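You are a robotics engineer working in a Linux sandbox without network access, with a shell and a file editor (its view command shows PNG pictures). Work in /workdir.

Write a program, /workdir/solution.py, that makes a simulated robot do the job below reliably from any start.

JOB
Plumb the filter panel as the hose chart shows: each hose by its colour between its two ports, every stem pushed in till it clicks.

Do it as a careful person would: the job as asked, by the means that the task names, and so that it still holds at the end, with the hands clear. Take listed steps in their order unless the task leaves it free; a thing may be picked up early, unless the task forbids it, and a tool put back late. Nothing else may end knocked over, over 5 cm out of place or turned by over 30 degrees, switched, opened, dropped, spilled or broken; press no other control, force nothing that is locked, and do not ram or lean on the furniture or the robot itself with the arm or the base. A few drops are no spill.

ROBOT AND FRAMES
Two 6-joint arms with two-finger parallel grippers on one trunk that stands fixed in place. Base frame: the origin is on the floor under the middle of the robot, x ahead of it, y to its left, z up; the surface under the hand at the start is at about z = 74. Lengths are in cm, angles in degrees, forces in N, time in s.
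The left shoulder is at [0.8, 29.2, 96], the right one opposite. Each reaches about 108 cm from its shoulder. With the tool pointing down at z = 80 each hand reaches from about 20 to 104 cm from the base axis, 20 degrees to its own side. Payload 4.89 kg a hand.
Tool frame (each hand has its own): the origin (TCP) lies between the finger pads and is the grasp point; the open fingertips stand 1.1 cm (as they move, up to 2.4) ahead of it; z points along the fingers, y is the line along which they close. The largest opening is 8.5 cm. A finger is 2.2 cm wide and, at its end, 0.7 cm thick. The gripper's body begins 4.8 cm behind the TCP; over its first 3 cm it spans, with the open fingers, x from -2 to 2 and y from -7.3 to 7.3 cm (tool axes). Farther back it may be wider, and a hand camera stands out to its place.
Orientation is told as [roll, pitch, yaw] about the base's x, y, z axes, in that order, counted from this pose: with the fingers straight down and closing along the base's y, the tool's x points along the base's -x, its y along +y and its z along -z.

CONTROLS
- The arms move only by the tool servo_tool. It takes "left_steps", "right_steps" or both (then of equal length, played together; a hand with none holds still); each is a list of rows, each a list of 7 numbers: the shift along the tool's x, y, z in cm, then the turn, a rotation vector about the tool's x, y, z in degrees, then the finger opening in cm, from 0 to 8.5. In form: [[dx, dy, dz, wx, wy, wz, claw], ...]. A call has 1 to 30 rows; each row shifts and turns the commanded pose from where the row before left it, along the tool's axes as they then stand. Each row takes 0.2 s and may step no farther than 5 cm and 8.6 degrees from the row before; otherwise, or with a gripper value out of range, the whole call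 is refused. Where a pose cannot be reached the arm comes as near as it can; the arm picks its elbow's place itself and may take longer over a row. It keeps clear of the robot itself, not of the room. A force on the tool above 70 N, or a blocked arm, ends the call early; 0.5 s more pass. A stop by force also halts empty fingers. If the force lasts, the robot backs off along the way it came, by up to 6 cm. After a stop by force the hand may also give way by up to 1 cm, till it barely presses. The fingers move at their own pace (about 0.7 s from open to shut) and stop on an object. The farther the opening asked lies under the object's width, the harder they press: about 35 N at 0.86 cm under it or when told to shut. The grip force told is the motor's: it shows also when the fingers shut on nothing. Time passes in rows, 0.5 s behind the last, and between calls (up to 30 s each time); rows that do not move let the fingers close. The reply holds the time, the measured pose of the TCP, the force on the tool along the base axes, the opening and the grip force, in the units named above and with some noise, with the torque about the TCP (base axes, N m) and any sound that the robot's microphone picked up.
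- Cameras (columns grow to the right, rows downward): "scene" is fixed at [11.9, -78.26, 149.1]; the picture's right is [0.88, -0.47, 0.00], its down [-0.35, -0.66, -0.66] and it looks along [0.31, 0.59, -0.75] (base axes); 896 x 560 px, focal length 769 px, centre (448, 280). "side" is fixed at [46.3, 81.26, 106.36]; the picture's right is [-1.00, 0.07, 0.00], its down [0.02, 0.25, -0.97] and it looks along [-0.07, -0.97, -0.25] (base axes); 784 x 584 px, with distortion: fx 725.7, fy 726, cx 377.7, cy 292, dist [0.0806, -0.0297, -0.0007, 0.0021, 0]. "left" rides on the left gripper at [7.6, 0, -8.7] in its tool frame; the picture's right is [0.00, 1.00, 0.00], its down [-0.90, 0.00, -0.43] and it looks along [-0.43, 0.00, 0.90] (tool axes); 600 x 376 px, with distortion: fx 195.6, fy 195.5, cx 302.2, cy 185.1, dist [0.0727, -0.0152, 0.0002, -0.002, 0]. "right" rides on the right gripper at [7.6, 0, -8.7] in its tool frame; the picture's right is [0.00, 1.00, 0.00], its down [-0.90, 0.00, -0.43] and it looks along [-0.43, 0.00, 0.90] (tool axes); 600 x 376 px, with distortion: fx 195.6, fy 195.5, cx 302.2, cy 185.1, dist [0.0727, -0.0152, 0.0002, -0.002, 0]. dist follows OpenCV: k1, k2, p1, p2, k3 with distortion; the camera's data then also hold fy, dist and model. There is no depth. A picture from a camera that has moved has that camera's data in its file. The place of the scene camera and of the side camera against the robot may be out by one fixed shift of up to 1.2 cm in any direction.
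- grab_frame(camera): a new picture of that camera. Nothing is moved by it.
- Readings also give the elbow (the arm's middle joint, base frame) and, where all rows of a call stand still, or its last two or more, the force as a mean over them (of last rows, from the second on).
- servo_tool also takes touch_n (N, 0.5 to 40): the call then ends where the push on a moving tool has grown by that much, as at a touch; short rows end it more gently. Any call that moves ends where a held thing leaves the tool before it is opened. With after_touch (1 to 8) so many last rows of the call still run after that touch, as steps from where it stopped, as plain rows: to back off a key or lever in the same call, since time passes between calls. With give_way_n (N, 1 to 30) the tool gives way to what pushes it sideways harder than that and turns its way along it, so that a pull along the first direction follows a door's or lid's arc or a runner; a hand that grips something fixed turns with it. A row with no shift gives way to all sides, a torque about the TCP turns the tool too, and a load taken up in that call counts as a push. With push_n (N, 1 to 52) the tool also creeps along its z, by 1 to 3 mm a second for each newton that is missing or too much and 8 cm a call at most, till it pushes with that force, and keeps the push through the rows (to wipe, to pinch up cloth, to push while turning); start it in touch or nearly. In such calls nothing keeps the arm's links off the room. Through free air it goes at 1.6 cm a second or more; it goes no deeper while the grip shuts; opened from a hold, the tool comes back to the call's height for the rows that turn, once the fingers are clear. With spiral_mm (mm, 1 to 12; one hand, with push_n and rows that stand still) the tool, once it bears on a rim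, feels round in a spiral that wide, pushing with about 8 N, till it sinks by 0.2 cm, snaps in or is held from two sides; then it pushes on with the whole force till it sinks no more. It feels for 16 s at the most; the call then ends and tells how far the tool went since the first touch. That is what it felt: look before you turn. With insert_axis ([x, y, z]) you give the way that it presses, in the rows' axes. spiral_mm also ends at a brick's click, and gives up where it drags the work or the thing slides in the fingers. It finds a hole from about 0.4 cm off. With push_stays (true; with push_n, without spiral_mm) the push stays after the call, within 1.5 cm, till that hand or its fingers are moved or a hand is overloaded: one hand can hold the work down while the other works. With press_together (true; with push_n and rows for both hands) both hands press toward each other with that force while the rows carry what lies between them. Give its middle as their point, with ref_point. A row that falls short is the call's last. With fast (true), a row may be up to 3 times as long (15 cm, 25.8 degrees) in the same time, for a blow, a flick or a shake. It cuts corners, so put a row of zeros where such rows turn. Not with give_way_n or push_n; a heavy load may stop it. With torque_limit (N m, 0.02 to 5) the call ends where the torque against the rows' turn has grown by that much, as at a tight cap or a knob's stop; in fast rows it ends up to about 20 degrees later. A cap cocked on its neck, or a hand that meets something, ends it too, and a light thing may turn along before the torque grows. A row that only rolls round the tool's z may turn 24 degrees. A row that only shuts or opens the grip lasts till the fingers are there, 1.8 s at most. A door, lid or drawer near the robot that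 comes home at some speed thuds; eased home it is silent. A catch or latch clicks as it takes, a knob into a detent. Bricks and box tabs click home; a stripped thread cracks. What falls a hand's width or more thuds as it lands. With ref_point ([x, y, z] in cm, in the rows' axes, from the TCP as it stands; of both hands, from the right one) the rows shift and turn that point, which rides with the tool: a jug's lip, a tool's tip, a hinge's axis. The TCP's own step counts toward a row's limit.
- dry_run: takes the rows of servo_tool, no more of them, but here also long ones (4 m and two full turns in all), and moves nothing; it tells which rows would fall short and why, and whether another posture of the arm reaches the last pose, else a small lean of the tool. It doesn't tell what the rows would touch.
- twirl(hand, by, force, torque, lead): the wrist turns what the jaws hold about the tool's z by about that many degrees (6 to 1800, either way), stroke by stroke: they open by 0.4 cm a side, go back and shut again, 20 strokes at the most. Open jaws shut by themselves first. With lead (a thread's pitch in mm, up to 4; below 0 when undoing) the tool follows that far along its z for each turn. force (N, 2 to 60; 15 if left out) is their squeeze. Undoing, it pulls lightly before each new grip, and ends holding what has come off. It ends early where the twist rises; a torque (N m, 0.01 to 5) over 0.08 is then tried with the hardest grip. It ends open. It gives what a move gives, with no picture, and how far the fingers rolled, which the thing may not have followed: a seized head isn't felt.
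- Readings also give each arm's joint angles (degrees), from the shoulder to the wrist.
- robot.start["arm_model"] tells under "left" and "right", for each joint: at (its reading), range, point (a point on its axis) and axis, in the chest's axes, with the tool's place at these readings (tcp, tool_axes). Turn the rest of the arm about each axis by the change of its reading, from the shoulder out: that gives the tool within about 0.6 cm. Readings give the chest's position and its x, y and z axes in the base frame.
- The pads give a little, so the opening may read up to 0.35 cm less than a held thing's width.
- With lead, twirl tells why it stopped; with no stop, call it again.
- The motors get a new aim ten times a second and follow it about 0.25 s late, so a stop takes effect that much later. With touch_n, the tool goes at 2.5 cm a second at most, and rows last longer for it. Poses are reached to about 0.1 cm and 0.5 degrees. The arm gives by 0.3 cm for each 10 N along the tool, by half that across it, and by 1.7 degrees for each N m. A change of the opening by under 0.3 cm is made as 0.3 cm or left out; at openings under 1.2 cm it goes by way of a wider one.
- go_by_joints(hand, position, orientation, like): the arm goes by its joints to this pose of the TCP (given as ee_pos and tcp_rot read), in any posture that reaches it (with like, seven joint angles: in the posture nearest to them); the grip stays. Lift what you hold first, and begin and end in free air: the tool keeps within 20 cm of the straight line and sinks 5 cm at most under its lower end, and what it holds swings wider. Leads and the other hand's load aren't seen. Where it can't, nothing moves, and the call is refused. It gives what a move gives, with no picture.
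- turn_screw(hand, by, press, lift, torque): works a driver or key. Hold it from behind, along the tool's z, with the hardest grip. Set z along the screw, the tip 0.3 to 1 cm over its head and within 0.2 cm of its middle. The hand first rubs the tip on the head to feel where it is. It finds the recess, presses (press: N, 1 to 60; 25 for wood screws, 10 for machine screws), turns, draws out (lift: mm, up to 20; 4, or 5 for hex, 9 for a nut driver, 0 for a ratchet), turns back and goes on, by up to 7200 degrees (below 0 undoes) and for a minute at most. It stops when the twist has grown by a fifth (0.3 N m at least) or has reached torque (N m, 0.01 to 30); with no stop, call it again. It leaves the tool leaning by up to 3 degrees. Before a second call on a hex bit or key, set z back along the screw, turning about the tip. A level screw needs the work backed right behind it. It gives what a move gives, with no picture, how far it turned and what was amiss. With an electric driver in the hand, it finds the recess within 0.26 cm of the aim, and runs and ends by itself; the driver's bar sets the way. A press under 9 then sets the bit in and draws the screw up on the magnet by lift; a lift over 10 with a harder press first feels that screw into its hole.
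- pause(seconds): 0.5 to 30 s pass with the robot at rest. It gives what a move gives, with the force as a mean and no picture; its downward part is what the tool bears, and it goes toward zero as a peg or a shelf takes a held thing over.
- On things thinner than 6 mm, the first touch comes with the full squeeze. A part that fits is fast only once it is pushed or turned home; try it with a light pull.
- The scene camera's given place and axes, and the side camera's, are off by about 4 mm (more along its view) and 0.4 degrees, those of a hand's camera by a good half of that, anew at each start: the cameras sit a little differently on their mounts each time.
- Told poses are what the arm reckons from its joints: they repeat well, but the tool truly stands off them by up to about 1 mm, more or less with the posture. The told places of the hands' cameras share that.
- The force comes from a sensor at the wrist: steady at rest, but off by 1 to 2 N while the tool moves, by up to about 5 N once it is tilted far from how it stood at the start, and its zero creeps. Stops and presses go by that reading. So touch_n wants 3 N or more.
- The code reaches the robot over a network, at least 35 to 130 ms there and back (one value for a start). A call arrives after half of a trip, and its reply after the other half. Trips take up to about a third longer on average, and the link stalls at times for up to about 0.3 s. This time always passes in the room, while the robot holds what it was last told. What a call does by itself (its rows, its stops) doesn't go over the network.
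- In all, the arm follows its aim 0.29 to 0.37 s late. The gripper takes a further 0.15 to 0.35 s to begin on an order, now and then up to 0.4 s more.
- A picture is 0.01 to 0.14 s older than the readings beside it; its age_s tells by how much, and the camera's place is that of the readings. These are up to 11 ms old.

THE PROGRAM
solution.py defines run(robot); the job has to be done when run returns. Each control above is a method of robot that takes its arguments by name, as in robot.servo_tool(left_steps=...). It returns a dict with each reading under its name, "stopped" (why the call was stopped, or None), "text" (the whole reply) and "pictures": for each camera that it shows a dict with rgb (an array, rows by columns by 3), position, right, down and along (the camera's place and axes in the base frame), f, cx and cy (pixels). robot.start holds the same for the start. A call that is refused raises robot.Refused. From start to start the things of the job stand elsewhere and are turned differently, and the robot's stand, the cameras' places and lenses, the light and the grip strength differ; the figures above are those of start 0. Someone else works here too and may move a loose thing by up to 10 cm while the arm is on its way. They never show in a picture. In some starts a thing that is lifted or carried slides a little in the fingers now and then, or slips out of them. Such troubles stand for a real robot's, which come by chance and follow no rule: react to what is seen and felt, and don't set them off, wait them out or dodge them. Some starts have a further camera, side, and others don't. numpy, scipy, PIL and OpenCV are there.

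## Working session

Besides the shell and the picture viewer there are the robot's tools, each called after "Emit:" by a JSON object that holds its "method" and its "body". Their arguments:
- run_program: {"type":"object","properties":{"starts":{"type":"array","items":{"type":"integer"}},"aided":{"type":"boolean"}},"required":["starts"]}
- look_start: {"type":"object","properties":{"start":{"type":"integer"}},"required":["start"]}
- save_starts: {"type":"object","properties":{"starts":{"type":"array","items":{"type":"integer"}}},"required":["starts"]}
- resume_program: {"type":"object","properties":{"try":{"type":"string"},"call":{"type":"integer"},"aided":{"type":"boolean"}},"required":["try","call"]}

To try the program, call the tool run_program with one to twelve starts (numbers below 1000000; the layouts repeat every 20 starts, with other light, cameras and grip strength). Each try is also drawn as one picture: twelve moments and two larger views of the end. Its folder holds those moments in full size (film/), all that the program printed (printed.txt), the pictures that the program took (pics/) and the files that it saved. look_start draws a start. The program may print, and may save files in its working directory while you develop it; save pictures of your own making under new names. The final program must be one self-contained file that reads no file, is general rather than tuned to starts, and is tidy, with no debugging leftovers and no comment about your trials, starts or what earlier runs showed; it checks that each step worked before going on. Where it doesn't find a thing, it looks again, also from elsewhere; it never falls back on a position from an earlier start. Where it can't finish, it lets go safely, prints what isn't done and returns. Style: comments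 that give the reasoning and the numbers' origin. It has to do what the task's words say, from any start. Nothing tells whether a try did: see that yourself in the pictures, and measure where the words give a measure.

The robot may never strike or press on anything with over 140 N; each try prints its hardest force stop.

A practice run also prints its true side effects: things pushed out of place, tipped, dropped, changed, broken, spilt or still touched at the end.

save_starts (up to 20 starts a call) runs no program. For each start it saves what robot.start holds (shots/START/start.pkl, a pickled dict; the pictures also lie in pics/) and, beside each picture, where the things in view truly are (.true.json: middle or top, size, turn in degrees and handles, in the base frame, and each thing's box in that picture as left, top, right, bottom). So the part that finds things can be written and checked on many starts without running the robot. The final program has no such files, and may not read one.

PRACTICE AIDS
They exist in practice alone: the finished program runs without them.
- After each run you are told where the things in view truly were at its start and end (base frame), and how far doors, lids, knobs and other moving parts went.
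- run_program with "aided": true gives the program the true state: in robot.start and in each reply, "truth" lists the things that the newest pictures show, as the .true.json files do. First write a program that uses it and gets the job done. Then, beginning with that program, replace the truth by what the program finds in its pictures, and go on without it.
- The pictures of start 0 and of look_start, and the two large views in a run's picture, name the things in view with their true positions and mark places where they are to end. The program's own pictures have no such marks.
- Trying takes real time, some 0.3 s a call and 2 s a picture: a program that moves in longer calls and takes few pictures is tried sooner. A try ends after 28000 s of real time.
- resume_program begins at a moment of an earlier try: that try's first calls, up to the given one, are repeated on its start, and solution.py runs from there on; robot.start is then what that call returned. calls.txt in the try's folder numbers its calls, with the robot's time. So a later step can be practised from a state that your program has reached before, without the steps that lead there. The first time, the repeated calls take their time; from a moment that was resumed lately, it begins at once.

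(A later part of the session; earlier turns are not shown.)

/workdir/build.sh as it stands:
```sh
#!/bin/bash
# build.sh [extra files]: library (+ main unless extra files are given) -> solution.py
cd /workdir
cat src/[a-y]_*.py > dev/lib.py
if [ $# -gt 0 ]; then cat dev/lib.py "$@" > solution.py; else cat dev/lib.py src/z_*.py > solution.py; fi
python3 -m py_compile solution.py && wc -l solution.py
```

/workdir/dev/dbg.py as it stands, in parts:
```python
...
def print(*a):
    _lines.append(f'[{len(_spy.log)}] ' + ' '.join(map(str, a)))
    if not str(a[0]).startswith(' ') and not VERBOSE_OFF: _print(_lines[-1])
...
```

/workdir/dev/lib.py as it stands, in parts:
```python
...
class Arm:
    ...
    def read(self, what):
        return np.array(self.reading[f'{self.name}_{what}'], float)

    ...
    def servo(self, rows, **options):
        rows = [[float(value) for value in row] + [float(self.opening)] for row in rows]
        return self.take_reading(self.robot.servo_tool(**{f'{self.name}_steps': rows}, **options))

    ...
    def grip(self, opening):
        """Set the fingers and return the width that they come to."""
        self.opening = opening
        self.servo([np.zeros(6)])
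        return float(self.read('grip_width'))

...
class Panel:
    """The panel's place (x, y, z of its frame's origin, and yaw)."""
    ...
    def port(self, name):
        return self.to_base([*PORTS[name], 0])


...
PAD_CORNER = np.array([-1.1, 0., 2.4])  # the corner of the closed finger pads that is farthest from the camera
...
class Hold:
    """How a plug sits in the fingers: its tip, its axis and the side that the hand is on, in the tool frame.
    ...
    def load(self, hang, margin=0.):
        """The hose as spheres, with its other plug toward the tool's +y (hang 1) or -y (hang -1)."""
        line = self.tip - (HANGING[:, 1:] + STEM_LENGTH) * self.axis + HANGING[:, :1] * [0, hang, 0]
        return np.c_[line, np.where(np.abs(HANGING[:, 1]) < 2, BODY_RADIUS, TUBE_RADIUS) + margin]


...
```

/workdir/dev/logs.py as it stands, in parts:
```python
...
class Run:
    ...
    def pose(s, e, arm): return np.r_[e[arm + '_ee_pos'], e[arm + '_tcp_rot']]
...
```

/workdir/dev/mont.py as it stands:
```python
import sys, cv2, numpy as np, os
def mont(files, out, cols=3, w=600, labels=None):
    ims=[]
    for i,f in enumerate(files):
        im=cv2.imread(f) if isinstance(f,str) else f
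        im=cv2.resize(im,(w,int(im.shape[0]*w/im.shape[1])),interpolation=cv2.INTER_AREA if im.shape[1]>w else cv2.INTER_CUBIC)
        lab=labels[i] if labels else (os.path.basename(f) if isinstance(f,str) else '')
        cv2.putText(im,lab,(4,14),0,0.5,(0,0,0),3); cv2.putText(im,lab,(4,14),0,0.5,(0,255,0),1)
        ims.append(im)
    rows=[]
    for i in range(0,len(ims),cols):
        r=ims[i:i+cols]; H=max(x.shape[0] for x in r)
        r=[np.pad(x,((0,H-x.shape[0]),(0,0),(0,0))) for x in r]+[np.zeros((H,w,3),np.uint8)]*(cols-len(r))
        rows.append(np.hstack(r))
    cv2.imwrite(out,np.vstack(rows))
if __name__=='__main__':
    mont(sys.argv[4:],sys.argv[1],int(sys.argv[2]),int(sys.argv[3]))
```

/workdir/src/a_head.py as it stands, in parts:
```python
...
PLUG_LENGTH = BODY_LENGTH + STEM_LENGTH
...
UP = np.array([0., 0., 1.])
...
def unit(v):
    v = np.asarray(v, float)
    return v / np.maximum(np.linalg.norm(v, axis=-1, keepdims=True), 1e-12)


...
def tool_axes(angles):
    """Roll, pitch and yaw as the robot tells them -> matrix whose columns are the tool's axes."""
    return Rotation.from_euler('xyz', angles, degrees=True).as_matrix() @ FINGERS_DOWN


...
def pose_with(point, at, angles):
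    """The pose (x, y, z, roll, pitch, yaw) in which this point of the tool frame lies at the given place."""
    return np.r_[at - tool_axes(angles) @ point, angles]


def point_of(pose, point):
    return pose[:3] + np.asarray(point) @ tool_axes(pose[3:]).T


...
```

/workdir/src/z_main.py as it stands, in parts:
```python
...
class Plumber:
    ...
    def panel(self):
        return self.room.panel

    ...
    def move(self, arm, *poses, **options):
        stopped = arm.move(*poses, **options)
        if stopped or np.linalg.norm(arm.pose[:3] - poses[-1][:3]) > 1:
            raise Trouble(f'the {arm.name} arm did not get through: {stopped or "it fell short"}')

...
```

```bash
cd /workdir && cat src/g_plugs.py src/h_hoses.py src/i_plans.py
```

```text
# ---------------------------------------------------------------------------------------------------- finding plugs
class Plug:
    """A plug's middle and its axis, which points toward the stem's tip."""

    def __init__(self, colour, middle, axis, score=0.):
        self.colour, self.middle, self.axis, self.score = colour, np.array(middle, float), unit(axis), score
        self.tip, self.root = self.middle + self.axis * PLUG_LENGTH / 2, self.middle - self.axis * PLUG_LENGTH / 2
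        self.body = self.root + self.axis * BODY_LENGTH / 2


# A plug's outline as points: place along the axis from its middle, place across it, the outward direction along and
# across, the radius of the round end that an oblique view adds there, and the part that the point belongs to.
SIDES, ENDS, TUBE, STEM, COLLAR = range(5)
SHOULDER = PLUG_LENGTH / 2 - STEM_LENGTH
OUTLINE = np.array(
    [(s, side * BODY_RADIUS, 0, side, 0, SIDES) for s in (-1.75, -1.3, -0.8, -0.3, 0.15) for side in (-1, 1)]
    + [(s, side * 0.45, out, 0, 0.45, ENDS) for s, out in ((SHOULDER, 1), (-PLUG_LENGTH / 2, -1)) for side in (-1, 1)]
    + [(s, side * TUBE_RADIUS, 0, side, 0, TUBE) for s in (-2.7, -3.2) for side in (-1, 1)]
    + [(s, side * STEM_RADIUS, 0, side, 0, STEM) for s in (1.2, 1.7) for side in (-1, 1)]
    + [(PLUG_LENGTH / 2, 0, 1, 0, 0.25, STEM), (SHOULDER, 0, -1, 0, -0.2, COLLAR)])


def outline_contrast(views, colour, middles, axes, gap):
    """For each guess of a plug's pose, the mean step in tint across each part of its outline, over the views that
    show it. The tint is sampled this gap inside and outside the edge."""
    along, across, out_along, out_across, rim, part = OUTLINE.T
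    weights = (part[:, None] == np.arange(5)) / np.bincount(part.astype(int))
    total, count = np.zeros((len(middles), 5)), np.zeros((len(middles), 1))
    for view in views:
        seen = view.shows(middles + 2 * axes) & view.shows(middles - 2 * axes)
        middle, axis = middles[seen, None], axes[seen, None]
        ray = unit(middle - view.centre)
        sideways = unit(np.cross(axis, ray))
        onward, slant = np.cross(ray, sideways), np.abs(np.sum(axis * ray, -1, keepdims=True))
        edge = middle + along[:, None] * axis + across[:, None] * sideways + (rim * out_along)[:, None] * slant * onward
        outward = gap * (out_along[:, None] * onward + out_across[:, None] * sideways)
        if seen.any():
            pairs = np.stack([edge - outward, edge + outward])
            inside, outside = np.concatenate([view.sample(view.tint(colour), pairs[:, :, part < STEM]),
                                              view.sample(view.tint('white'), pairs[:, :, part >= STEM])], 2)
            total[seen] += (inside - outside) @ weights
            count[seen] += 1
    return total / np.maximum(count, 1)


def plug_likeness(contrast):
    """About 1 for a plug in plain view. It is low unless the body's sides and ends, collar and tube are all there."""
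    needed = np.min(contrast[:, [SIDES, ENDS, COLLAR, TUBE]] * [1, 1.3, 1.2, 2.5], 1)
    return 0.5 * needed + contrast @ [0.1, 0.15, 0.05, 0.15, 0.05]


def fit_plug(views, guess, shift, turn, penalty=None):
    """Move a plug to where its outline fits the views best, going from coarse edges to fine ones.

    shift and turn are the spreads of the search along and about the base's axes; penalty weighs unlikely poses."""
    gaps = np.r_[np.full(3, 0.32), np.linspace(0.3, 0.13, 9)]

    def moved(offsets):
        return guess.middle + offsets[..., :3], Rotation.from_rotvec(offsets[..., 3:], degrees=True).apply(guess.axis)

    def fit(offsets, number):
        contrast = outline_contrast(views, guess.colour, *moved(offsets), gaps[number])
        return contrast @ [1, 0.3, 0.25, 0.4, 0.15] - (penalty(*moved(offsets)) if penalty else 0)

    middle, axis = moved(climb(fit, np.r_[np.ones(3) * shift, np.ones(3) * turn], len(gaps)))
    score = plug_likeness(outline_contrast(views, guess.colour, middle[None], axis[None], 0.32))[0]
    return Plug(guess.colour, middle, axis, score)


def mean_seen(views, points, measure):
    """The mean of measure(view) over the views that show each point; 0 where none does."""
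    seen = np.array([view.shows(points) for view in views])
    return np.sum(seen * np.array([measure(view) for view in views]), 0) / np.maximum(seen.sum(0), 1)


def search_plugs(views, colour, places, axes, penalty, most):
    """The plugs of a colour whose bodies are at some of the places with about one of the axes, best first.

    A patch of the colour as thick as a body, with something much whiter a stem's distance away, is worth a full test."""
    def thickness(view):
        width = 2 * BODY_RADIUS * view.focal[0] / np.median(np.linalg.norm(places - view.centre, axis=1))
        core = cv2.erode(cv2.GaussianBlur(view.tint(colour), (0, 0), width / 8), np.ones((max(int(width / 3), 1),) * 2))
        return np.minimum(view.sample(cv2.morphologyEx(core, cv2.MORPH_TOPHAT, np.ones((int(3.5 * width) | 1,) * 2)), places), 0.8)

    def stem_contrast(view):
        body, stem, tube = view.sample(view.tint('white'), bodies + np.array([0, 2.1, -2.1])[:, None, None] * axes)
        return np.minimum(stem - np.maximum(body, tube), 0.8)

    thick = mean_seen(views, places, thickness)
    spots = np.argsort(-thick)[:min(np.sum(thick > 0.3), 12000)]
    if len(spots) == 0:
        return []
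    bodies, thick, axes = np.repeat(places[spots], len(axes), 0), np.repeat(thick[spots], len(axes)), np.tile(axes, (len(spots), 1))
    promising = np.argsort(-mean_seen(views, bodies, stem_contrast) - thick)[:15000]
    bodies, axes = bodies[promising], axes[promising]
    middles = bodies + axes * STEM_LENGTH / 2
    score = plug_likeness(outline_contrast(views, colour, middles, axes, 0.32))
    plugs = []
    for _ in range(most):
        best = score.argmax()
        if score[best] < 0.3:
            break
        plug = fit_plug(views, Plug(colour, middles[best], axes[best]), 0.25, 7, penalty)
        score[np.linalg.norm(bodies - bodies[best], axis=1) < 1] = 0
        score[segment_distance(bodies, plug.root, plug.middle) < 1] = 0
        if plug.score > 0.3 and all(np.linalg.norm(plug.body - other.body) > 1.1 for other in plugs):
            plugs.append(plug)
    return sorted(plugs, key=lambda plug: -plug.score)


# ---------------------------------------------------------------------------------------------------- finding hoses
HALF_STEPS = 24
TRACE_STEP = TUBE_LENGTH / 2 / HALF_STEPS


class Hose:
    """A loose hose: its plugs and the middle line of its tube from the first plug's root on."""

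    def __init__(self, plugs, tube, score):
        self.plugs, self.tube, self.score, self.colour = plugs, tube, score, plugs[0].colour
        ends = [np.linspace(plug.tip, plug.root, 8) for plug in plugs]
        self.line = np.vstack([ends[0], tube] + [end[::-1] for end in ends[1:]])
        radii = [STEM_RADIUS] * 3 + [BODY_RADIUS] * 5
        self.radii = np.array(radii + [TUBE_RADIUS] * len(tube) + radii[::-1] * (len(plugs) - 1))
        self.turning = np.sum(wrapped(np.diff(azimuth(np.diff(tube, axis=0)))))     # to the left, from the first plug


def tube_likeness(views, colour, points, directions):
    total, count = np.zeros(len(points)), np.zeros(len(points))
    for view in views:
        sideways = unit(np.cross(directions, points - view.centre))
        tint = view.sample(view.streaks(colour), points + np.array([0, -0.2, 0.2, -0.65, 0.65])[:, None, None] * sideways)
        seen = view.shows(points)
        total += seen * np.minimum([0.4, 0.3, 0.3, -0.2, -0.2] @ tint, 1)
        count += seen
    return np.where(count > 0, total / np.maximum(count, 1), 0.2)


def first_in_cell(coordinates, count):
    """Marks the first few rows that fall into each unit cell."""
    cells = np.round(coordinates) @ 257. ** np.arange(coordinates.shape[1])
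    order = np.argsort(cells, kind='stable')
    marks = np.zeros(len(cells), bool)
    marks[order] = np.arange(len(cells)) - np.searchsorted(cells[order], cells[order]) < count
    return marks


def trace_tube(views, plug, table, steps):
    """Follow the tube from a plug's root (beam search in space; it bends smoothly, and it rests on the table if it can).

    Returns the likely paths, best first, with their last directions and their mean scores."""
    turns = np.radians([(a, b) for a in (-26, -16, -7, 0, 7, 16, 26) for b in (-9, 0, 9)])
    stiffness = turns ** 2 @ [0.8, 1.5]
    paths, directions, scores = plug.root[None, None], -plug.axis[None], np.zeros(1)
    for _ in range(steps):
        left = unit(np.cross(UP, directions + [1e-6, 0, 0]))
        directions = unit(directions[:, None] + turns[:, :1] * left[:, None]
                          + turns[:, 1:] * np.cross(directions, left)[:, None]).reshape(-1, 3)
        points = np.repeat(paths[:, -1], len(turns), 0) + TRACE_STEP * directions
        height = points[:, 2] - table - TUBE_RADIUS
        scores = ((scores[:, None] - stiffness).ravel() + tube_likeness(views, plug.colour, points, directions)
                  - 0.02 * np.clip(height, 0, 2) - np.maximum(-height, 0))
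        kept = np.argsort(-scores)[:np.sum(scores > scores.max() - 5)]
        kept = kept[first_in_cell(np.c_[points / 0.35, directions / 0.25][kept], 1)]
        kept = kept[first_in_cell(np.c_[points / 2, directions][kept], 15)][:300]     # one branch must not crowd others out
        paths = np.concatenate([paths[kept // len(turns)], points[kept, None]], 1)
        directions, scores = directions[kept], scores[kept]
    return paths, directions, scores / steps


def search_hoses(views, colour, places, table):
    """The hoses of one colour that lie at some of the places: pairs of plugs whose traces meet head on."""
    def unrest(middles, axes):          # most plugs lie flat on the table, and none lies under it
        height = middles[:, 2] - 0.8 * axes[:, 2] - table - BODY_RADIUS
        return 0.1 * np.abs(height) + 0.5 * np.maximum(-height, 0) + 0.3 * np.abs(axes[:, 2])

    plugs = [plug for plug in search_plugs(views, colour, places, heading(np.arange(0., 360, 15)), unrest, 12) if plug.score > 0.5]
    halves = [(plug, *trace_tube(views, plug, table, HALF_STEPS)) for plug in plugs]
    traced = []
    for (plug, paths, directions, scores), (other, others, backward, other_scores) in combinations(halves, 2):
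        miss = np.linalg.norm(paths[:, None, -1] - others[:, -1], axis=-1) + angle_between(directions[:, None], -backward) / 60
        rating = np.where(miss < 1.6, (scores[:, None] + other_scores) / 2 - 0.1 * miss, 0)
        i, j = np.unravel_index(rating.argmax(), rating.shape)
        if rating[i, j] > 0.3:
            traced.append(Hose([plug, other], np.vstack([paths[i, :-1], (paths[i, -1] + others[j, -1]) / 2, others[j, -2::-1]]), rating[i, j]))
    hoses = []
    for hose in sorted(traced, key=lambda hose: -hose.score - 0.3 * min(plug.score for plug in hose.plugs)):
        if not any(plug in other.plugs for other in hoses for plug in hose.plugs):
            hoses.append(hose)
    return hoses



def search_hanging(views, guess, anchor, table):
    """The free plug of a hose that is seated at the anchor, and how sure that is (about 1 in plain view).

    It is nearly always close to the guess, but it may have been pushed aside. A real plug has its tube rising from it."""
    def oddness(middles, axes):
        miss = np.sum(((middles - guess.middle) / [0.8, 0.8, 0.5]) ** 2, -1) + (angle_between(axes, guess.axis) / 8) ** 2
        return 0.25 * miss / (miss + 4)

    places = np.vstack([level_grid(anchor + UP * z, (7, 7), 0.25).reshape(-1, 3) for z in np.arange(-3.5, 3.5, 0.3)])
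    places = places[np.linalg.norm(places[:, :2] - anchor[:2], axis=1) > 1.5]
    axes = unit(np.vstack([-UP] + [heading(np.arange(0., 360, 45)) * lean - UP for lean in (0.2, 0.45)]))
    plugs = [fit_plug(views, guess, 0.3, 4, oddness), *search_plugs(views, guess.colour, places, axes, oddness, 6)]
    ratings = [(plug.score + trace_tube(views, plug, table, 12)[2][0]) / 2 - oddness(plug.middle, plug.axis) for plug in plugs]
    print('   cands', [(round(float(r), 2), round(float(p.score), 2), (p.middle - guess.middle).round(1).tolist()) for r, p in zip(ratings, plugs)][:4])
    return plugs[int(np.argmax(ratings))], max(ratings)


# ----------------------------------------------------------------------------------------------------------- planning
OPEN = 3.0                              # leaves 0.8 cm on each side of a plug, and passes the other plug 4 cm away
PAD_CORNER = np.array([-1.1, 0., 2.4])  # the corner of the closed finger pads that is farthest from the camera
# A hose with one plug upright, measured in pictures: (outward, upward) from that plug's shoulder to the other's tip.
HANGING = np.array([(0, 1.3), (0, 2.6), (0.1, 4), (0.2, 5.4), (0.4, 6.8), (0.6, 8.2), (0.9, 9.6), (1.2, 11), (1.6, 12.3),
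                    (2.3, 13.5), (3.4, 14.2), (4.7, 14), (5.7, 13.1), (6.2, 11.8), (6.3, 10.4), (6, 9), (5.6, 7.6), (5.2, 6.2),
                    (4.7, 4.8), (4.2, 3.4), (3.7, 2), (3.3, 0.7), (3.1, -0.3), (2.9, -1.35), (2.7, -2.4), (2.5, -3.4)])
OWN_LEG = 10                            # so many of these points lie above the upright plug


class Hold:
    """How a plug sits in the fingers: its tip, its axis and the side that the hand is on, in the tool frame.

    The fingers lie at a slant to the plug, so that the tube passes the gripper's body. The pads reach 0.55 cm past
    the plug's axis, which just clears the table, and stay 2.9 cm behind its tip, which just clears a port."""

    def __init__(self, slant=33.):
        sine, cosine = np.sin(np.radians(slant)), np.cos(np.radians(slant))
        self.axis, self.side = np.array([sine, 0., cosine]), np.array([cosine, 0., -sine])
        self.tip = PAD_CORNER + 2.9 * self.axis + 0.55 * self.side

    def pose(self, tip, axis, side, near_yaw):
        """The hand's pose with the plug's tip and axis as given and the hand toward that side of it."""
        across = unit(np.cross(axis, side))
        angles = tool_angles(np.c_[axis, np.cross(across, axis), across] @ [self.axis, self.side, np.cross(self.axis, self.side)])
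        angles[2] = near_yaw + wrapped(angles[2] - near_yaw)
        return pose_with(self.tip, tip, angles)

    def upright(self, tip, yaw):
        """The pose with the plug pointing down. The hand then leans toward the azimuth yaw + 180."""
        return self.pose(tip, -UP, -heading(yaw), yaw)

    def load(self, hang, margin=0.):
        """The hose as spheres, with its other plug toward the tool's +y (hang 1) or -y (hang -1)."""
        line = self.tip - (HANGING[:, 1:] + STEM_LENGTH) * self.axis + HANGING[:, :1] * [0, hang, 0]
        return np.c_[line, np.where(np.abs(HANGING[:, 1]) < 2, BODY_RADIUS, TUBE_RADIUS) + margin]


def hanging_line(anchor, out):
    return anchor + HANGING[:, :1] * out + HANGING[:, 1:] * UP


def hanging_plug(colour, anchor, out):
    root, _, middle, _, tip = hanging_line(anchor, out)[-5:]
    return Plug(colour, middle, tip - root)


class Link:
    """One line of the chart, and the ports of it that have their plug."""

    def __init__(self, colour, *ports):
        self.colour, self.ports, self.seated = colour, ports, []

    def __str__(self):
        return f'{self.colour} hose {self.ports[0]} - {self.ports[1]}'

    def other(self, port):
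        return self.ports[self.ports[0] == port]


def plan_second_end(room, arm, link, plug, port):
    """How to bring the plug that hangs from this port to the link's other one: cost, grasp and carrying poses.

    The plug is taken from outside and swung round the seated one, and the hand turns along to spare the hose a twist."""
    anchor, goal = room.panel.port(port), room.panel.port(link.other(port))
    hold, out, onward = Hold(), plug.tip - anchor, goal - anchor
    room = room.including(link, hanging_line(anchor, 0 * UP)[:OWN_LEG])
    grasps = np.array([hold.pose(plug.tip, plug.axis, heading(azimuth(out) + aside), 0.) for aside in np.arange(-75, 76, 15)])
    backed = np.c_[grasps[:, :3] - 4 * tool_axes(grasps[:, 3:])[:, :, 2], grasps[:, 3:]]
    grasp_costs = room.crowding(arm, grasps, opening=OPEN) + room.crowding(arm, backed, opening=OPEN) + np.linspace(-2, 2, 11) ** 2
    yaws = np.arange(-150., 151, 15)
    seat_costs = room.crowding(arm, [hold.upright(goal - UP * STEM_LENGTH, yaw) for yaw in yaws], opening=OPEN)
    options = []
    for i in np.argsort(grasp_costs)[:2]:
        for swing in (azimuth(onward) - azimuth(out)) % 360 + np.array([0, -360]):
            turns = yaws - grasps[i, 5]
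            costs = grasp_costs[i] + seat_costs + ((turns - 0.65 * swing) / 30) ** 2 + (swing / 90) ** 2
            for j in [j for j in np.argsort(costs)[:2] if costs[j] < np.inf]:
                reach = np.linspace(np.linalg.norm(out[:2]) + 1, np.linalg.norm(onward), 9) + 2 * np.sin(np.linspace(0, np.pi, 9))
                tips = anchor + reach[:, None] * heading(azimuth(out) + np.linspace(0, swing, 9)) + 2.5 * UP
                options.append((costs[j], grasps[i], [hold.upright(tip, yaw) for tip, yaw in zip(tips, np.linspace(grasps[i, 5], yaws[j], 9))]))
    if not options:
        return np.inf, None, None
    carrying = room.crowding(arm, np.vstack([carry for _, _, carry in options]), hold.load(0)[:4], 2 * BODY_RADIUS).reshape(-1, 9)
    return min([(cost + extra, grasp, carry) for (cost, grasp, carry), extra in zip(options, carrying.mean(1))], key=lambda plan: plan[0])


def plan_first_end(room, arms, link):
    """The ways to seat a hose's first plug as (cost, arm, port, yaw, hang), cheapest first. The other plug must hang
    freely, and one of the arms must be able to take it from there to its port."""
    hold, ways = Hold(), []
    yaws = room.panel.yaw + np.arange(-120., 121, 15)
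    for port in link.ports:
        anchor = room.panel.port(port)
        poses = [hold.upright(anchor + UP * rise, yaw) for yaw in yaws for rise in (-STEM_LENGTH, 3, 8)]
        for hang in (1, -1):
            costs = {arm: room.crowding(arm, poses, hold.load(hang), OPEN).reshape(-1, 3).sum(1) for arm in arms}
            for i in [i for i in np.argsort(np.min(list(costs.values()), 0))[:6] if any(costs[arm][i] < np.inf for arm in arms)]:
                hanging = hanging_plug(link.colour, anchor, heading(yaws[i] + 90 * hang))
                second = min(plan_second_end(room, arm, link, hanging, port)[0] for arm in arms)
                ways += [(costs[arm][i] + second, arm, port, yaws[i], hang) for arm in arms]
    return sorted([way for way in ways if way[0] < np.inf], key=lambda way: way[0])


def plan_views(room, arm, link, target, count):
    """Poses that show a hanging plug from well different sides, with nothing before it and little right behind it."""
    yaws = arm.pose[5] + np.arange(-180., 180, 15)
    poses = np.array([camera_pose(target, distance, pitch, yaw) for yaw in yaws for pitch in (-28, -40, -52) for distance in (22, 28)])
    rays = unit(target - np.array([point_of(pose, CAMERA) for pose in poses]))
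    without = room.including(link, hanging_line(room.panel.port(link.seated[0]), 0 * UP)[:OWN_LEG])
    before, behind = (without.distance(target + rays[:, None] * steps[:, None]).min(1) for steps in (np.arange(-16., -1), np.arange(1., 4.5, 0.7)))
    costs = (room.crowding(arm, poses) + 10 * np.maximum(1.5 - before, 0) ** 2 + 2 * np.maximum(1 - behind, 0) ** 2
             + np.tile([0, 1], len(poses) // 2) + ((poses[:, 5] - arm.pose[5]) / 150) ** 2 + 9 * (room.clearance(arm, poses) < 1.5))
    for _ in range(count):
        best = costs.argmin()
        if costs[best] < np.inf:
            yield poses[best]
        costs += (np.maximum(75 - angle_between(rays, rays[best]), 0) / 20) ** 2
```

```bash
cd /workdir/dev && cat ../runs/023_start13/lines.txt; echo; cat ../runs/023_start0/lines.txt; python3 logs.py 023_start13 40
```

```text
[18]  ## red hose FEED - SEDIMENT IN 37
[30]  first 4 15 left [63.1 29.2 74.9] 3.0 FEED 92 1.0
[43]    feel [ 0.04 -0.33 -1.01]   : it sank and bears again, or is held from two sides
[44]    push [ 0.08 -0.33 -1.1 ]    ): the force on the tool changed by as much as was a
[47]    feel [ 0.04 -0.36 -1.04]   : it sank and bears again, or is held from two sides
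[48]    push [ 0.08 -0.34 -1.05]    : the force on the tool changed by as much as was as
[51]    feel [ 0.02 -0.39 -1.13]   : it sank and bears again, or is held from two sides
[52]    push [ 0.05 -0.36 -1.14]    : the force on the tool changed by as much as was as
Traceback (most recent call last):
  File "solution.py", line 1176, in run
    try: _run(spy)
         ~~~~^^^^^
  File "solution.py", line 1140, in run
    Plumber(robot).work()
    ~~~~~~~~~~~~~~~~~~~^^
  File "solution.py", line 1134, in work
    self.first_end(link)
    ~~~~~~~~~~~~~~^^^^^^
  File "solution.py", line 1092, in first_end
    self.seat(arm, hold, link, port, yaw)
    ~~~~~~~~~^^^^^^^^^^^^^^^^^^^^^^^^^^^^
  File "solution.py", line 1056, in seat
    raise Trouble(f'the plug does not go into {port}')
<run_path>.Trouble: the plug does not go into FEED


[22]  ## red hose FEED - SEDIMENT IN 41
Traceback (most recent call last):
  File "solution.py", line 1176, in run
    try: _run(spy)
         ~~~~^^^^^
  File "solution.py", line 1140, in run
    Plumber(robot).work()
    ~~~~~~~~~~~~~~~~~~~^^
  File "solution.py", line 1134, in work
    self.first_end(link)
    ~~~~~~~~~~~~~~^^^^^^
  File "solution.py", line 1079, in first_end
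    raise Trouble('no hose to take')
<run_path>.Trouble: no hose to take

40 first_end/go l 4  t=68.8 [ 76.58  16.83  91.46   0.2  -33.3   92.3 ] F [0. 2. 1.] w 1.43  
41 first_end/seat/look 051_left.png [([72.7, 19.1, 87.4], 8), ([76.4, 18.7, 89.2], 2)]
42 first_end/seat l 4  t=70.5 [ 76.63  16.86  86.    -0.3  -32.9   92.1 ] F [0. 1. 1.] w 1.43  
43 first_end/seat l 3 {'push_n': 12, 'spiral_mm': 5} t=79.0 [ 76.64  16.55  84.55  -0.3  -32.6   92.  ] F [0. 1. 2.] w 1.43  : it sank and bears again, or is held from two sides; the commanded pose is now th
44 first_end/seat l 14 {'touch_n': 24} t=81.7 [ 76.68  16.54  84.45  -0.4  -32.8   92.2 ] F [-1.  3.  3.] w 1.43  ): the force on the tool changed by as much as was asked; the commanded pose now l
45 first_end/seat l 3  t=83.0 [ 76.68  16.55  86.    -0.4  -32.6   92.2 ] F [0. 2. 0.] w 1.43  
46 first_end/seat l 1  t=83.9 [ 76.61  16.9   86.07   0.   -32.9   92.  ] F [-0.  1.  0.] w 1.43  
47 first_end/seat l 3 {'push_n': 12, 'spiral_mm': 5} t=91.5 [ 76.65  16.5   84.51  -0.3  -32.9   92.2 ] F [0. 1. 3.] w 1.43  : it sank and bears again, or is held from two sides; the commanded pose is now th
48 first_end/seat l 14 {'touch_n': 24} t=94.0 [ 76.69  16.5   84.49  -0.4  -33.2   92.4 ] F [0. 3. 4.] w 1.43  : the force on the tool changed by as much as was asked; the commanded pose now li
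49 first_end/seat l 2  t=95.1 [ 76.67  16.49  85.95  -0.4  -33.1   92.4 ] F [1. 2. 0.] w 1.43  
50 first_end/seat l 1  t=96.1 [ 76.63  16.84  86.03   0.   -32.8   92.1 ] F [0. 2. 0.] w 1.43  
51 first_end/seat l 3 {'push_n': 12, 'spiral_mm': 5} t=104.9 [ 76.69  16.51  84.44   0.5  -32.4   92.  ] F [-1.  1.  3.] w 1.43  : it sank and bears again, or is held from two sides; the commanded pose is now th
52 first_end/seat l 13 {'touch_n': 24} t=107.4 [ 76.72  16.49  84.41   0.5  -33.    92.1 ] F [-1.  3.  4.] w 1.43  : the force on the tool changed by as much as was asked; the commanded pose now li
53 first_end/seat l 3  t=108.7 [ 76.75  16.52  86.01   0.5  -32.2   92.1 ] F [1. 1. 0.] w 1.43  
```

```bash
cd /workdir/dev && python3 logs.py 023_start13 19 42; cat ../runs/022_start13/lines.txt | head -20; python3 logs.py 022_start13 36 52; python3 - <<'E'
from logs import *
r=Run('023_start13'); h=Hold()
for n in (40,42,43,44):
    p=r.pose(r.log[n-1],'left'); print(n, point_of(p,h.tip), point_of(p,h.tip-2.1*h.axis))
print(r.P.port('FEED'), r.P.place, r.mounts)
print(r.log[43]['stopped']); print(r.log[42]['stopped']); print(r.log[43]['args'])
E
ls ../runs/023_start13 ../runs/023_start13/pics
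```

```text
31 first_end/pick/grip l 1  t=56.5 [90.75 24.07 90.28 -0.2   8.2  77.2 ] F [-1. -0. -1.] w 2.97  
32 first_end/pick/go l 7  t=58.8 [63.41 31.46 81.58 -0.3  57.8  81.2 ] F [ 1. -0. -2.] w 2.97  
33 first_end/pick/look 041_left.png []
34 first_end/pick l 5  t=60.7 [63.44 31.46 76.45  0.4  58.9  81.9 ] F [ 1.  0. -2.] w 2.97  
35 st_end/pick/close_on_plug/grip l 1  t=62.1 [63.44 31.47 76.44  1.   59.3  82.5 ] F [ 1.  0. -2.] w 1.43  
36 st_end/pick/close_on_plug/look 045_left.png []
37 first_end l 4  t=63.7 [63.35 31.41 85.46  0.9  59.3  82.4 ] F [ 1. -0. -3.] w 1.43  
38 first_end/go l 13  t=67.1 [ 62.81  25.41  90.28  -0.6  -32.9   92.5 ] F [0. 1. 0.] w 1.43  
39 first_end/look 049_left.png [([59.7, 27.5, 86.2], 11), ([62.7, 27.2, 88.0], 2)]
40 first_end/go l 4  t=68.8 [ 76.58  16.83  91.46   0.2  -33.3   92.3 ] F [0. 2. 1.] w 1.43  
41 first_end/seat/look 051_left.png [([72.7, 19.1, 87.4], 8), ([76.4, 18.7, 89.2], 2)]
42 first_end/seat l 4  t=70.5 [ 76.63  16.86  86.    -0.3  -32.9   92.1 ] F [0. 1. 1.] w 1.43  
[18]  ## red hose FEED - SEDIMENT IN 37
[30]  first 4 13 left [63.1 29.2 74.8] 3.0 FEED 107 1.0
[43]    feel [ 0.1  -0.18 -1.14]   : it sank and bears again, or is held from two sides
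[44]    push [ 0.09 -0.12 -1.64]   snap ): the force on the tool changed by as much as was a
[51]  hanging left 2 [(np.float64(0.66), [0.55, 1.84, -2.29], 18), (np.float64(0.58), [1.27, -0.09, -1.19], 34), (np.float64(0.48), [0.34, 0.32, -0.36], 12), (np.float64(0.34), [-0.81, 2.23, 4.27], 7)]
[51]  second 4 [-11. -34. -26.] 75.0
Traceback (most recent call last):
  File "solution.py", line 1132, in run
    try: _run(spy)
         ~~~~^^^^^
  File "solution.py", line 1096, in run
    Plumber(robot).work()
    ~~~~~~~~~~~~~~~~~~~^^
  File "solution.py", line 1091, in work
    self.second_end(link)
    ~~~~~~~~~~~~~~~^^^^^^
  File "solution.py", line 1077, in second_end
    self.close_on_plug(arm)
    ~~~~~~~~~~~~~~~~~~^^^^^
  File "solution.py", line 980, in close_on_plug
36 st_end/pick/close_on_plug/look 045_left.png []
37 first_end l 4  t=63.9 [63.44 31.4  85.49 -0.1  59.7  81.6 ] F [ 1. -0. -3.] w 1.43  
38 first_end/go l 13  t=67.2 [ 63.35  25.46  90.37  -0.4  -32.9  107.5 ] F [0. 1. 1.] w 1.43  
39 first_end/look 049_left.png [([59.8, 26.7, 86.3], 11), ([62.7, 27.2, 88.1], 2)]
40 first_end/go l 4  t=68.9 [ 76.98  16.94  91.35   0.   -33.3  107.3 ] F [-0.  1.  1.] w 1.43  
41 first_end/seat/look 051_left.png [([72.8, 18.3, 87.3], 10), ([76.4, 18.7, 89.1], 2)]
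42 first_end/seat l 4  t=70.6 [ 77.11  16.88  86.01   0.3  -32.7  106.6 ] F [-0.  1.  1.] w 1.43  
43 first_end/seat l 3 {'push_n': 12, 'spiral_mm': 5} t=74.9 [ 77.14  16.69  84.38  -0.3  -33.4  106.8 ] F [1. 2. 2.] w 1.43  : it sank and bears again, or is held from two sides; the commanded pose is now th
44 first_end/seat l 13 {'touch_n': 24} t=78.0 [ 77.14  16.75  83.88  -0.1  -33.4  106.7 ] F [-3.  1.  3.] w 1.43 snap ): the force on the tool changed by as much as was asked; the commanded pose now l
45 first_end/seat/look 056_left.png [([73.7, 17.8, 79.9], 11), ([76.6, 18.5, 81.7], 0)]
46 first_end/seat/let_go/grip l 1  t=79.5 [ 77.16  16.75  83.76  -0.1  -33.4  106.7 ] F [-1.  2.  1.] w 3.0  
47 first_end/seat/let_go l 5  t=81.2 [ 78.4   12.45  87.75  -0.1  -33.4  106.7 ] F [0. 1. 1.] w 3.0  
52 second_end/go l 3  t=89.9 [ 71.19  22.5   83.42 -10.2  -33.8  -25.9 ] F [ 1. -0. -2.] w 3.0  
40 [76.5  18.53 87.16] [76.5  18.52 89.26]
42 [76.59 18.53 81.68] [76.58 18.54 83.78]
43 [76.61 18.2  80.22] [76.6  18.21 82.32]
44 [76.65 18.2  80.13] [76.64 18.21 82.23]
[76.57 18.53 81.23] [ 78.04  -0.26  81.23 -12.79] {'left': array([ 0.15, -0.01, -0.06,  0.  , -0.  ,  0.  ]), 'right': array([ 0.06,  0.  , -0.3 ,  0.  , -0.  , -0.  ])}
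stopped in row 10 (left hand): the force on the tool changed by as much as was asked; the commanded pose now lies on the row's line, as far along as the tool got
stopped in row 3 (left hand): it sank and bears again, or is held from two sides; the commanded pose is now the measured one
{'left_steps': [[0.08169585525225406, 0.0, 0.1258005851918136, 0.0, 0.0, 0.0, 0.0], [0.08169585525225406, 0.0, 0.1258005851918136, 0.0, 0.0, 0.0, 0.0], [0.08169585525225406, 0.0, 0.1258005851918136, 0.0, 0.0, 0.0, 0.0], [0.08169585525225406, 0.0, 0.1258005851918136, 0.0, 0.0, 0.0, 0.0], [0.08169585525225406, 0.0, 0.1258005851918136, 0.0, 0.0, 0.0, 0.0], [0.08169585525225406, 0.0, 0.1258005851918136, 0.0, 0.0, 0.0, 0.0], [0.08169585525225406, 0.0, 0.1258005851918136, 0.0, 0.0, 0.0, 0.0], [0.08169585525225406, 0.0, 0.1258005851918136, 0.0, 0.0, 0.0, 0.0], [0.08169585525225406, 0.0, 0.1258005851918136, 0.0, 0.0, 0.0, 0.0], [0.08169585525225406, 0.0, 0.1258005851918136, 0.0, 0.0, 0.0, 0.0], [0.08169585525225406, 0.0, 0.1258005851918136, 0.0, 0.0, 0.0, 0.0], [0.08169585525225406, 0.0, 0.1258005851918136, 0.0, 0.0, 0.0, 0.0], [0.08169585525225406, 0.0, 0.1258005851918136, 0.0, 0.0, 0.0, 0.0], [0.08169585525225406, 0.0, 0.1258005851918136, 0.0, 0.0, 0.0, 0.0]], 'touch_n': 24}
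../runs/023_start13:
calls.txt
film
film.png
lines.txt
log.pkl
pics
printed.txt
solution.py

../runs/023_start13/pics:
000_left.json
000_left.png
000_right.json
000_right.png
000_scene.json
000_scene.png
000_side.json
000_side.png
003_right.json
003_right.png
006_right.json
006_right.png
008_right.json
008_right.png
011_right.json
011_right.png
013_right.json
013_right.png
018_left.json
018_left.png
020_left.json
020_left.png
023_left.json
023_left.png
025_left.json
025_left.png
028_left.json
028_left.png
030_left.json
030_left.png
032_left.json
032_left.png
034_left.json
034_left.png
037_left.json
037_left.png
041_left.json
041_left.png
045_left.json
045_left.png
049_left.json
049_left.png
051_left.json
051_left.png
```

```bash
cd /workdir && sed -n 38,46p runs/023_start13/calls.txt | cut -c1-200; cat > dev/res.py <<'E'


import pickle
def restore(robot, name):
    d = pickle.load(open(f'/workdir/runs/{name}/log.pkl', 'rb'))
    class R:
        start = d['start']; Refused = robot.Refused
        def __getattr__(s, k): return getattr(robot, k)
    p = Plumber(R())
    p.room.panel, p.room.chart = Panel(d['panel']), d['chart']
    rep = robot.servo_tool(left_steps=None) if False else robot.pause(seconds=0.5)
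    for a in p.arms:
        a.mount = d['mounts'][a.name]; a.reading = rep; a.yaw = float(a.read('tcp_rot')[2])
    return p
E
cat > dev/x1.py <<'E'
def run(robot):
    p = restore(robot, '023_start13'); arm = p.arms[0]; arm.opening = 0.; hold = Hold(); target = p.panel.port('FEED')
    def state(tag):
        r = arm.servo(np.zeros((2, 6)))
        tip = point_of(arm.pose, hold.tip); F = arm.read('ft_force') - F0; T = arm.read('ft_torque') - T0 - np.cross((tip - arm.pose[:3]) / 100, F)
        print(tag, (tip - target).round(2), arm.pose[3:], 'F', F.round(1), 'T', T.round(2), arm.sounds.strip())
        return F
    def truth():
        r = robot.grab_frame(camera='left'); print([(t['centre'], t['tilt']) for t in r['truth'] if 'plug' in t['name'] and t['centre'][2] > 77])
    arm.servo(np.zeros((3, 6))); F0, T0 = arm.read('ft_force'), arm.read('ft_torque')
    state('hover'); truth()
    arm.servo(np.zeros((3, 6)), push_n=12, spiral_mm=5, insert_axis=hold.axis.tolist(), ref_point=hold.tip.tolist())
    F = state('felt'); truth()
    C = np.array([0.015, 0.015, 0.03])
    for goal in (5, 10, 15, 20, 24, 27, 30, 30):
        A = tool_axes(arm.pose[3:])
        arm.servo([np.r_[-C * ((goal * UP - F) @ A), 0, 0, 0]])
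        F = state(goal)
        if goal == 15: truth()
        if 'snap' in arm.sounds: break
    truth()
E
python3 - <<'E'
s=open('/workdir/src/z_main.py').read()
open('/workdir/dev/main_norun.py','w').write(s)
E
./build.sh src/z_main.py dev/res.py dev/x1.py
```

```text
38 67.1 s servo_tool
39 67.2 s grab_frame
40 68.8 s servo_tool
41 68.9 s grab_frame
42 70.5 s servo_tool
43 79.0 s servo_tool
44 81.7 s servo_tool
45 83.0 s servo_tool
46 83.9 s servo_tool
1175 solution.py
```

Emit:
{"method": "resume_program", "body": {"try": "023_start13", "call": 42, "aided": true}}

```text
start 13: the program ran to its end; ended at 100 s after 25 calls; force stops 0; side effects: ro red0 hose b is still touched; picture: runs/024_start13/film.png
truly, at the start (base frame, cm): red hose middle [62.4, 38.2, 74.4]; red hose plug middle [59.1, 29.7, 74.7], turned -2.0 degrees; red hose plug middle [63.1, 29.1, 74.7], turned 167.0 degrees; yellow hose middle [73.3, 38.9, 74.4]; yellow hose plug middle [68.9, 30.9, 74.7], turned -10.0 degrees; yellow hose plug middle [72.8, 29.8, 74.7], turned 159.0 degrees; yellow hose middle [79.7, 36.6, 74.4]; yellow hose plug middle [77.8, 27.8, 74.7], turned 177.0 degrees; yellow hose plug middle [81.8, 27.6, 74.7], turned 174.0 degrees; yellow hose middle [86.7, 40.1, 74.4]; yellow hose plug middle [86.6, 30.9, 74.7], turned 17.0 degrees; yellow hose plug middle [90.5, 31.9, 74.7], turned -172.0 degrees; blue hose middle [59.9, -36.9, 74.4]; blue hose plug middle [57.0, -28.3, 74.7], turned 26.0 degrees; blue hose plug middle [60.9, -27.9, 74.7], turned 157.0 degrees; blue hose middle [75.6, -37.6, 74.4]
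truly, at the end (base frame, cm): red hose middle [73.9, 18.0, 90.1]; red hose plug middle [73.8, 18.0, 80.7], turned -87.0 degrees; red hose plug middle [76.6, 18.4, 82.1], turned -88.0 degrees; yellow hose middle [73.3, 38.9, 74.4]; yellow hose plug middle [68.9, 30.9, 74.7], turned -10.0 degrees; yellow hose plug middle [72.8, 29.8, 74.7], turned 159.0 degrees; yellow hose middle [79.7, 36.6, 74.4]; yellow hose plug middle [77.8, 27.8, 74.7], turned 177.0 degrees; yellow hose plug middle [81.8, 27.6, 74.7], turned 174.0 degrees; yellow hose middle [86.7, 40.1, 74.4]; yellow hose plug middle [86.6, 30.9, 74.7], turned 17.0 degrees; yellow hose plug middle [90.5, 31.9, 74.7], turned -172.0 degrees; blue hose middle [59.9, -36.9, 74.4]; blue hose plug middle [57.0, -28.3, 74.7], turned 26.0 degrees; blue hose plug middle [60.9, -27.9, 74.7], turned 157.0 degrees; blue hose middle [75.6, -37.6, 74.4]
hover [0.02 0.03 0.49] [ -0.2 -32.9  92. ] F [-0.2 -0.2 -0.1] T [ 0.03 -0.02 -0.01] 
[([73.7, 18.7, 82.0], 11), ([76.5, 18.7, 83.8], 2)]
felt [ 0.06 -0.38 -0.98] [  1.  -32.8  91.9] F [0.  0.  0.3] T [-0.02 -0.01  0.01] 
[([73.8, 18.0, 80.7], 11), ([76.6, 18.4, 82.4], 4)]
5 [ 0.06 -0.38 -0.99] [  1.  -32.9  91.9] F [-0.5  0.6  3.4] T [-0.11 -0.06 -0.01] 
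10 [ 0.06 -0.38 -0.99] [  1.  -32.8  91.9] F [-1.  -2.4  7.4] T [-0.04 -0.03  0.01] 
15 [ 0.06 -0.37 -1.  ] [  0.8 -33.   92. ] F [-0.2 -0.5 10.9] T [-0.03 -0.02  0.01] 
[([73.8, 18.0, 80.7], 11), ([76.6, 18.4, 82.4], 4)]
20 [ 0.06 -0.36 -1.  ] [  0.9 -33.2  92. ] F [-2.4 -1.2 15. ] T [-0.03 -0.01  0.03] 
24 [ 0.06 -0.35 -1.01] [  0.7 -33.2  92.1] F [-1.5 -2.3 18.7] T [-0.01 -0.01  0.02] 
27 [ 0.07 -0.3  -1.12] [  0.6 -33.3  92.1] F [-2.2 -2.  20.9] T [ 0.05 -0.06 -0.01] 
30 [ 0.07 -0.29 -1.18] [  0.4 -33.5  92.2] F [-1.  -0.9 23.4] T [ 0.04 -0.02  0.01] 
30 [ 0.05 -0.25 -1.3 ] [  0.4 -33.6  92.3] F [-1.6 -0.4 25.2] T [ 0.02 -0.06 -0.01] 
[([73.8, 18.0, 80.7], 11), ([76.6, 18.4, 82.1], 3)]
```

```bash
cd /workdir && cat > dev/x1.py <<'E'
def run(robot):
    p = restore(robot, '023_start13'); arm = p.arms[0]; arm.opening = 0.; hold = Hold(); target = p.panel.port('FEED')
    def state(tag):
        r = arm.servo(np.zeros((2, 6)))
        tip = point_of(arm.pose, hold.tip); F = arm.read('ft_force') - F0
        print(tag, (tip - target).round(2), arm.pose[3:], 'F', F.round(1), arm.read('grip_width'), arm.read('gripper_force'), arm.sounds.strip())
        return F
    def truth():
        r = robot.grab_frame(camera='left'); print([(t['centre'], t['tilt']) for t in r['truth'] if 'plug' in t['name'] and t['centre'][2] > 77])
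    arm.servo(np.zeros((3, 6))); F0, T0 = arm.read('ft_force'), arm.read('ft_torque')
    arm.servo(np.zeros((3, 6)), push_n=12, spiral_mm=5, insert_axis=hold.axis.tolist(), ref_point=hold.tip.tolist())
    F = state('felt'); truth()
    depth = (point_of(arm.pose, hold.tip) - target)[2]
    arm.grip(3.0); robot.pause(seconds=2); state('open'); truth()
    yaw = arm.pose[5]
    above = pose_with(PAD_CORNER, target + UP * (depth + PLUG_LENGTH + 0.5), [0, -33, yaw])
    arm.move(above, step=1); truth()
    arm.grip(0.8); state('closed'); truth()
    d = unit(np.array([1, 1, 2]) * hold.axis)
    print(arm.servo([np.r_[0.15 * hold.axis, 0, 0, 0]] * 5 + [np.r_[0.15 * d, 0, 0, 0]] * 10, touch_n=30)['stopped'])
    state('pushed'); truth()
E
./build.sh src/z_main.py dev/res.py dev/x1.py
```

```text
1175 solution.py
```

Emit:
{"method": "resume_program", "body": {"try": "023_start13", "call": 42, "aided": true}}

```text
start 13: the program ran to its end; ended at 97 s after 17 calls; force stops 0; side effects: ro red0 hose b is still touched; picture: runs/025_start13/film.png
truly, at the start (base frame, cm): red hose middle [62.4, 38.2, 74.4]; red hose plug middle [59.1, 29.7, 74.7], turned -2.0 degrees; red hose plug middle [63.1, 29.1, 74.7], turned 167.0 degrees; yellow hose middle [73.3, 38.9, 74.4]; yellow hose plug middle [68.9, 30.9, 74.7], turned -10.0 degrees; yellow hose plug middle [72.8, 29.8, 74.7], turned 159.0 degrees; yellow hose middle [79.7, 36.6, 74.4]; yellow hose plug middle [77.8, 27.8, 74.7], turned 177.0 degrees; yellow hose plug middle [81.8, 27.6, 74.7], turned 174.0 degrees; yellow hose middle [86.7, 40.1, 74.4]; yellow hose plug middle [86.6, 30.9, 74.7], turned 17.0 degrees; yellow hose plug middle [90.5, 31.9, 74.7], turned -172.0 degrees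; blue hose middle [59.9, -36.9, 74.4]; blue hose plug middle [57.0, -28.3, 74.7], turned 26.0 degrees; blue hose plug middle [60.9, -27.9, 74.7], turned 157.0 degrees; blue hose middle [75.6, -37.6, 74.4]
truly, at the end (base frame, cm): red hose middle [73.7, 19.3, 89.5]; red hose plug middle [73.7, 19.0, 79.9], turned -91.0 degrees; red hose plug middle [76.6, 18.5, 81.7], turned -90.0 degrees; yellow hose middle [73.3, 38.9, 74.4]; yellow hose plug middle [68.9, 30.9, 74.7], turned -10.0 degrees; yellow hose plug middle [72.8, 29.8, 74.7], turned 159.0 degrees; yellow hose middle [79.7, 36.6, 74.4]; yellow hose plug middle [77.8, 27.8, 74.7], turned 177.0 degrees; yellow hose plug middle [81.8, 27.6, 74.7], turned 174.0 degrees; yellow hose middle [86.7, 40.1, 74.4]; yellow hose plug middle [86.6, 30.9, 74.7], turned 17.0 degrees; yellow hose plug middle [90.5, 31.9, 74.7], turned -172.0 degrees; blue hose middle [59.9, -36.9, 74.4]; blue hose plug middle [57.0, -28.3, 74.7], turned 26.0 degrees; blue hose plug middle [60.9, -27.9, 74.7], turned 157.0 degrees; blue hose middle [75.6, -37.6, 74.4]
felt [ 0.07 -0.34 -0.98] [ -0.2 -33.3  92. ] F [0.  0.6 0.9] 1.43 42.3 
[([73.7, 18.1, 80.6], 12), ([76.6, 18.4, 82.4], 4)]
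open [ 0.07 -0.34 -0.98] [ -0.2 -33.3  92. ] F [-0.1  0.3  0.9] 3.0 0.1 
[([73.6, 18.2, 80.5], 12), ([76.6, 18.4, 82.4], 4)]
[([73.6, 18.2, 80.5], 12), ([76.6, 18.4, 82.4], 4)]
closed [ 0.04 -0.54  0.83] [  0.2 -33.   91.7] F [-0.1  0.  -0.1] 0.76 0.1 
[([73.6, 18.2, 80.5], 12), ([76.6, 18.4, 82.4], 4)]
None
pushed [ 0.1  -0.41 -0.5 ] [ -0.2 -33.8  91.9] F [-1.4 -3.2 18.9] 1.01 20.6 snap
[([73.7, 19.0, 79.9], 11), ([76.6, 18.5, 81.7], 2)]
```

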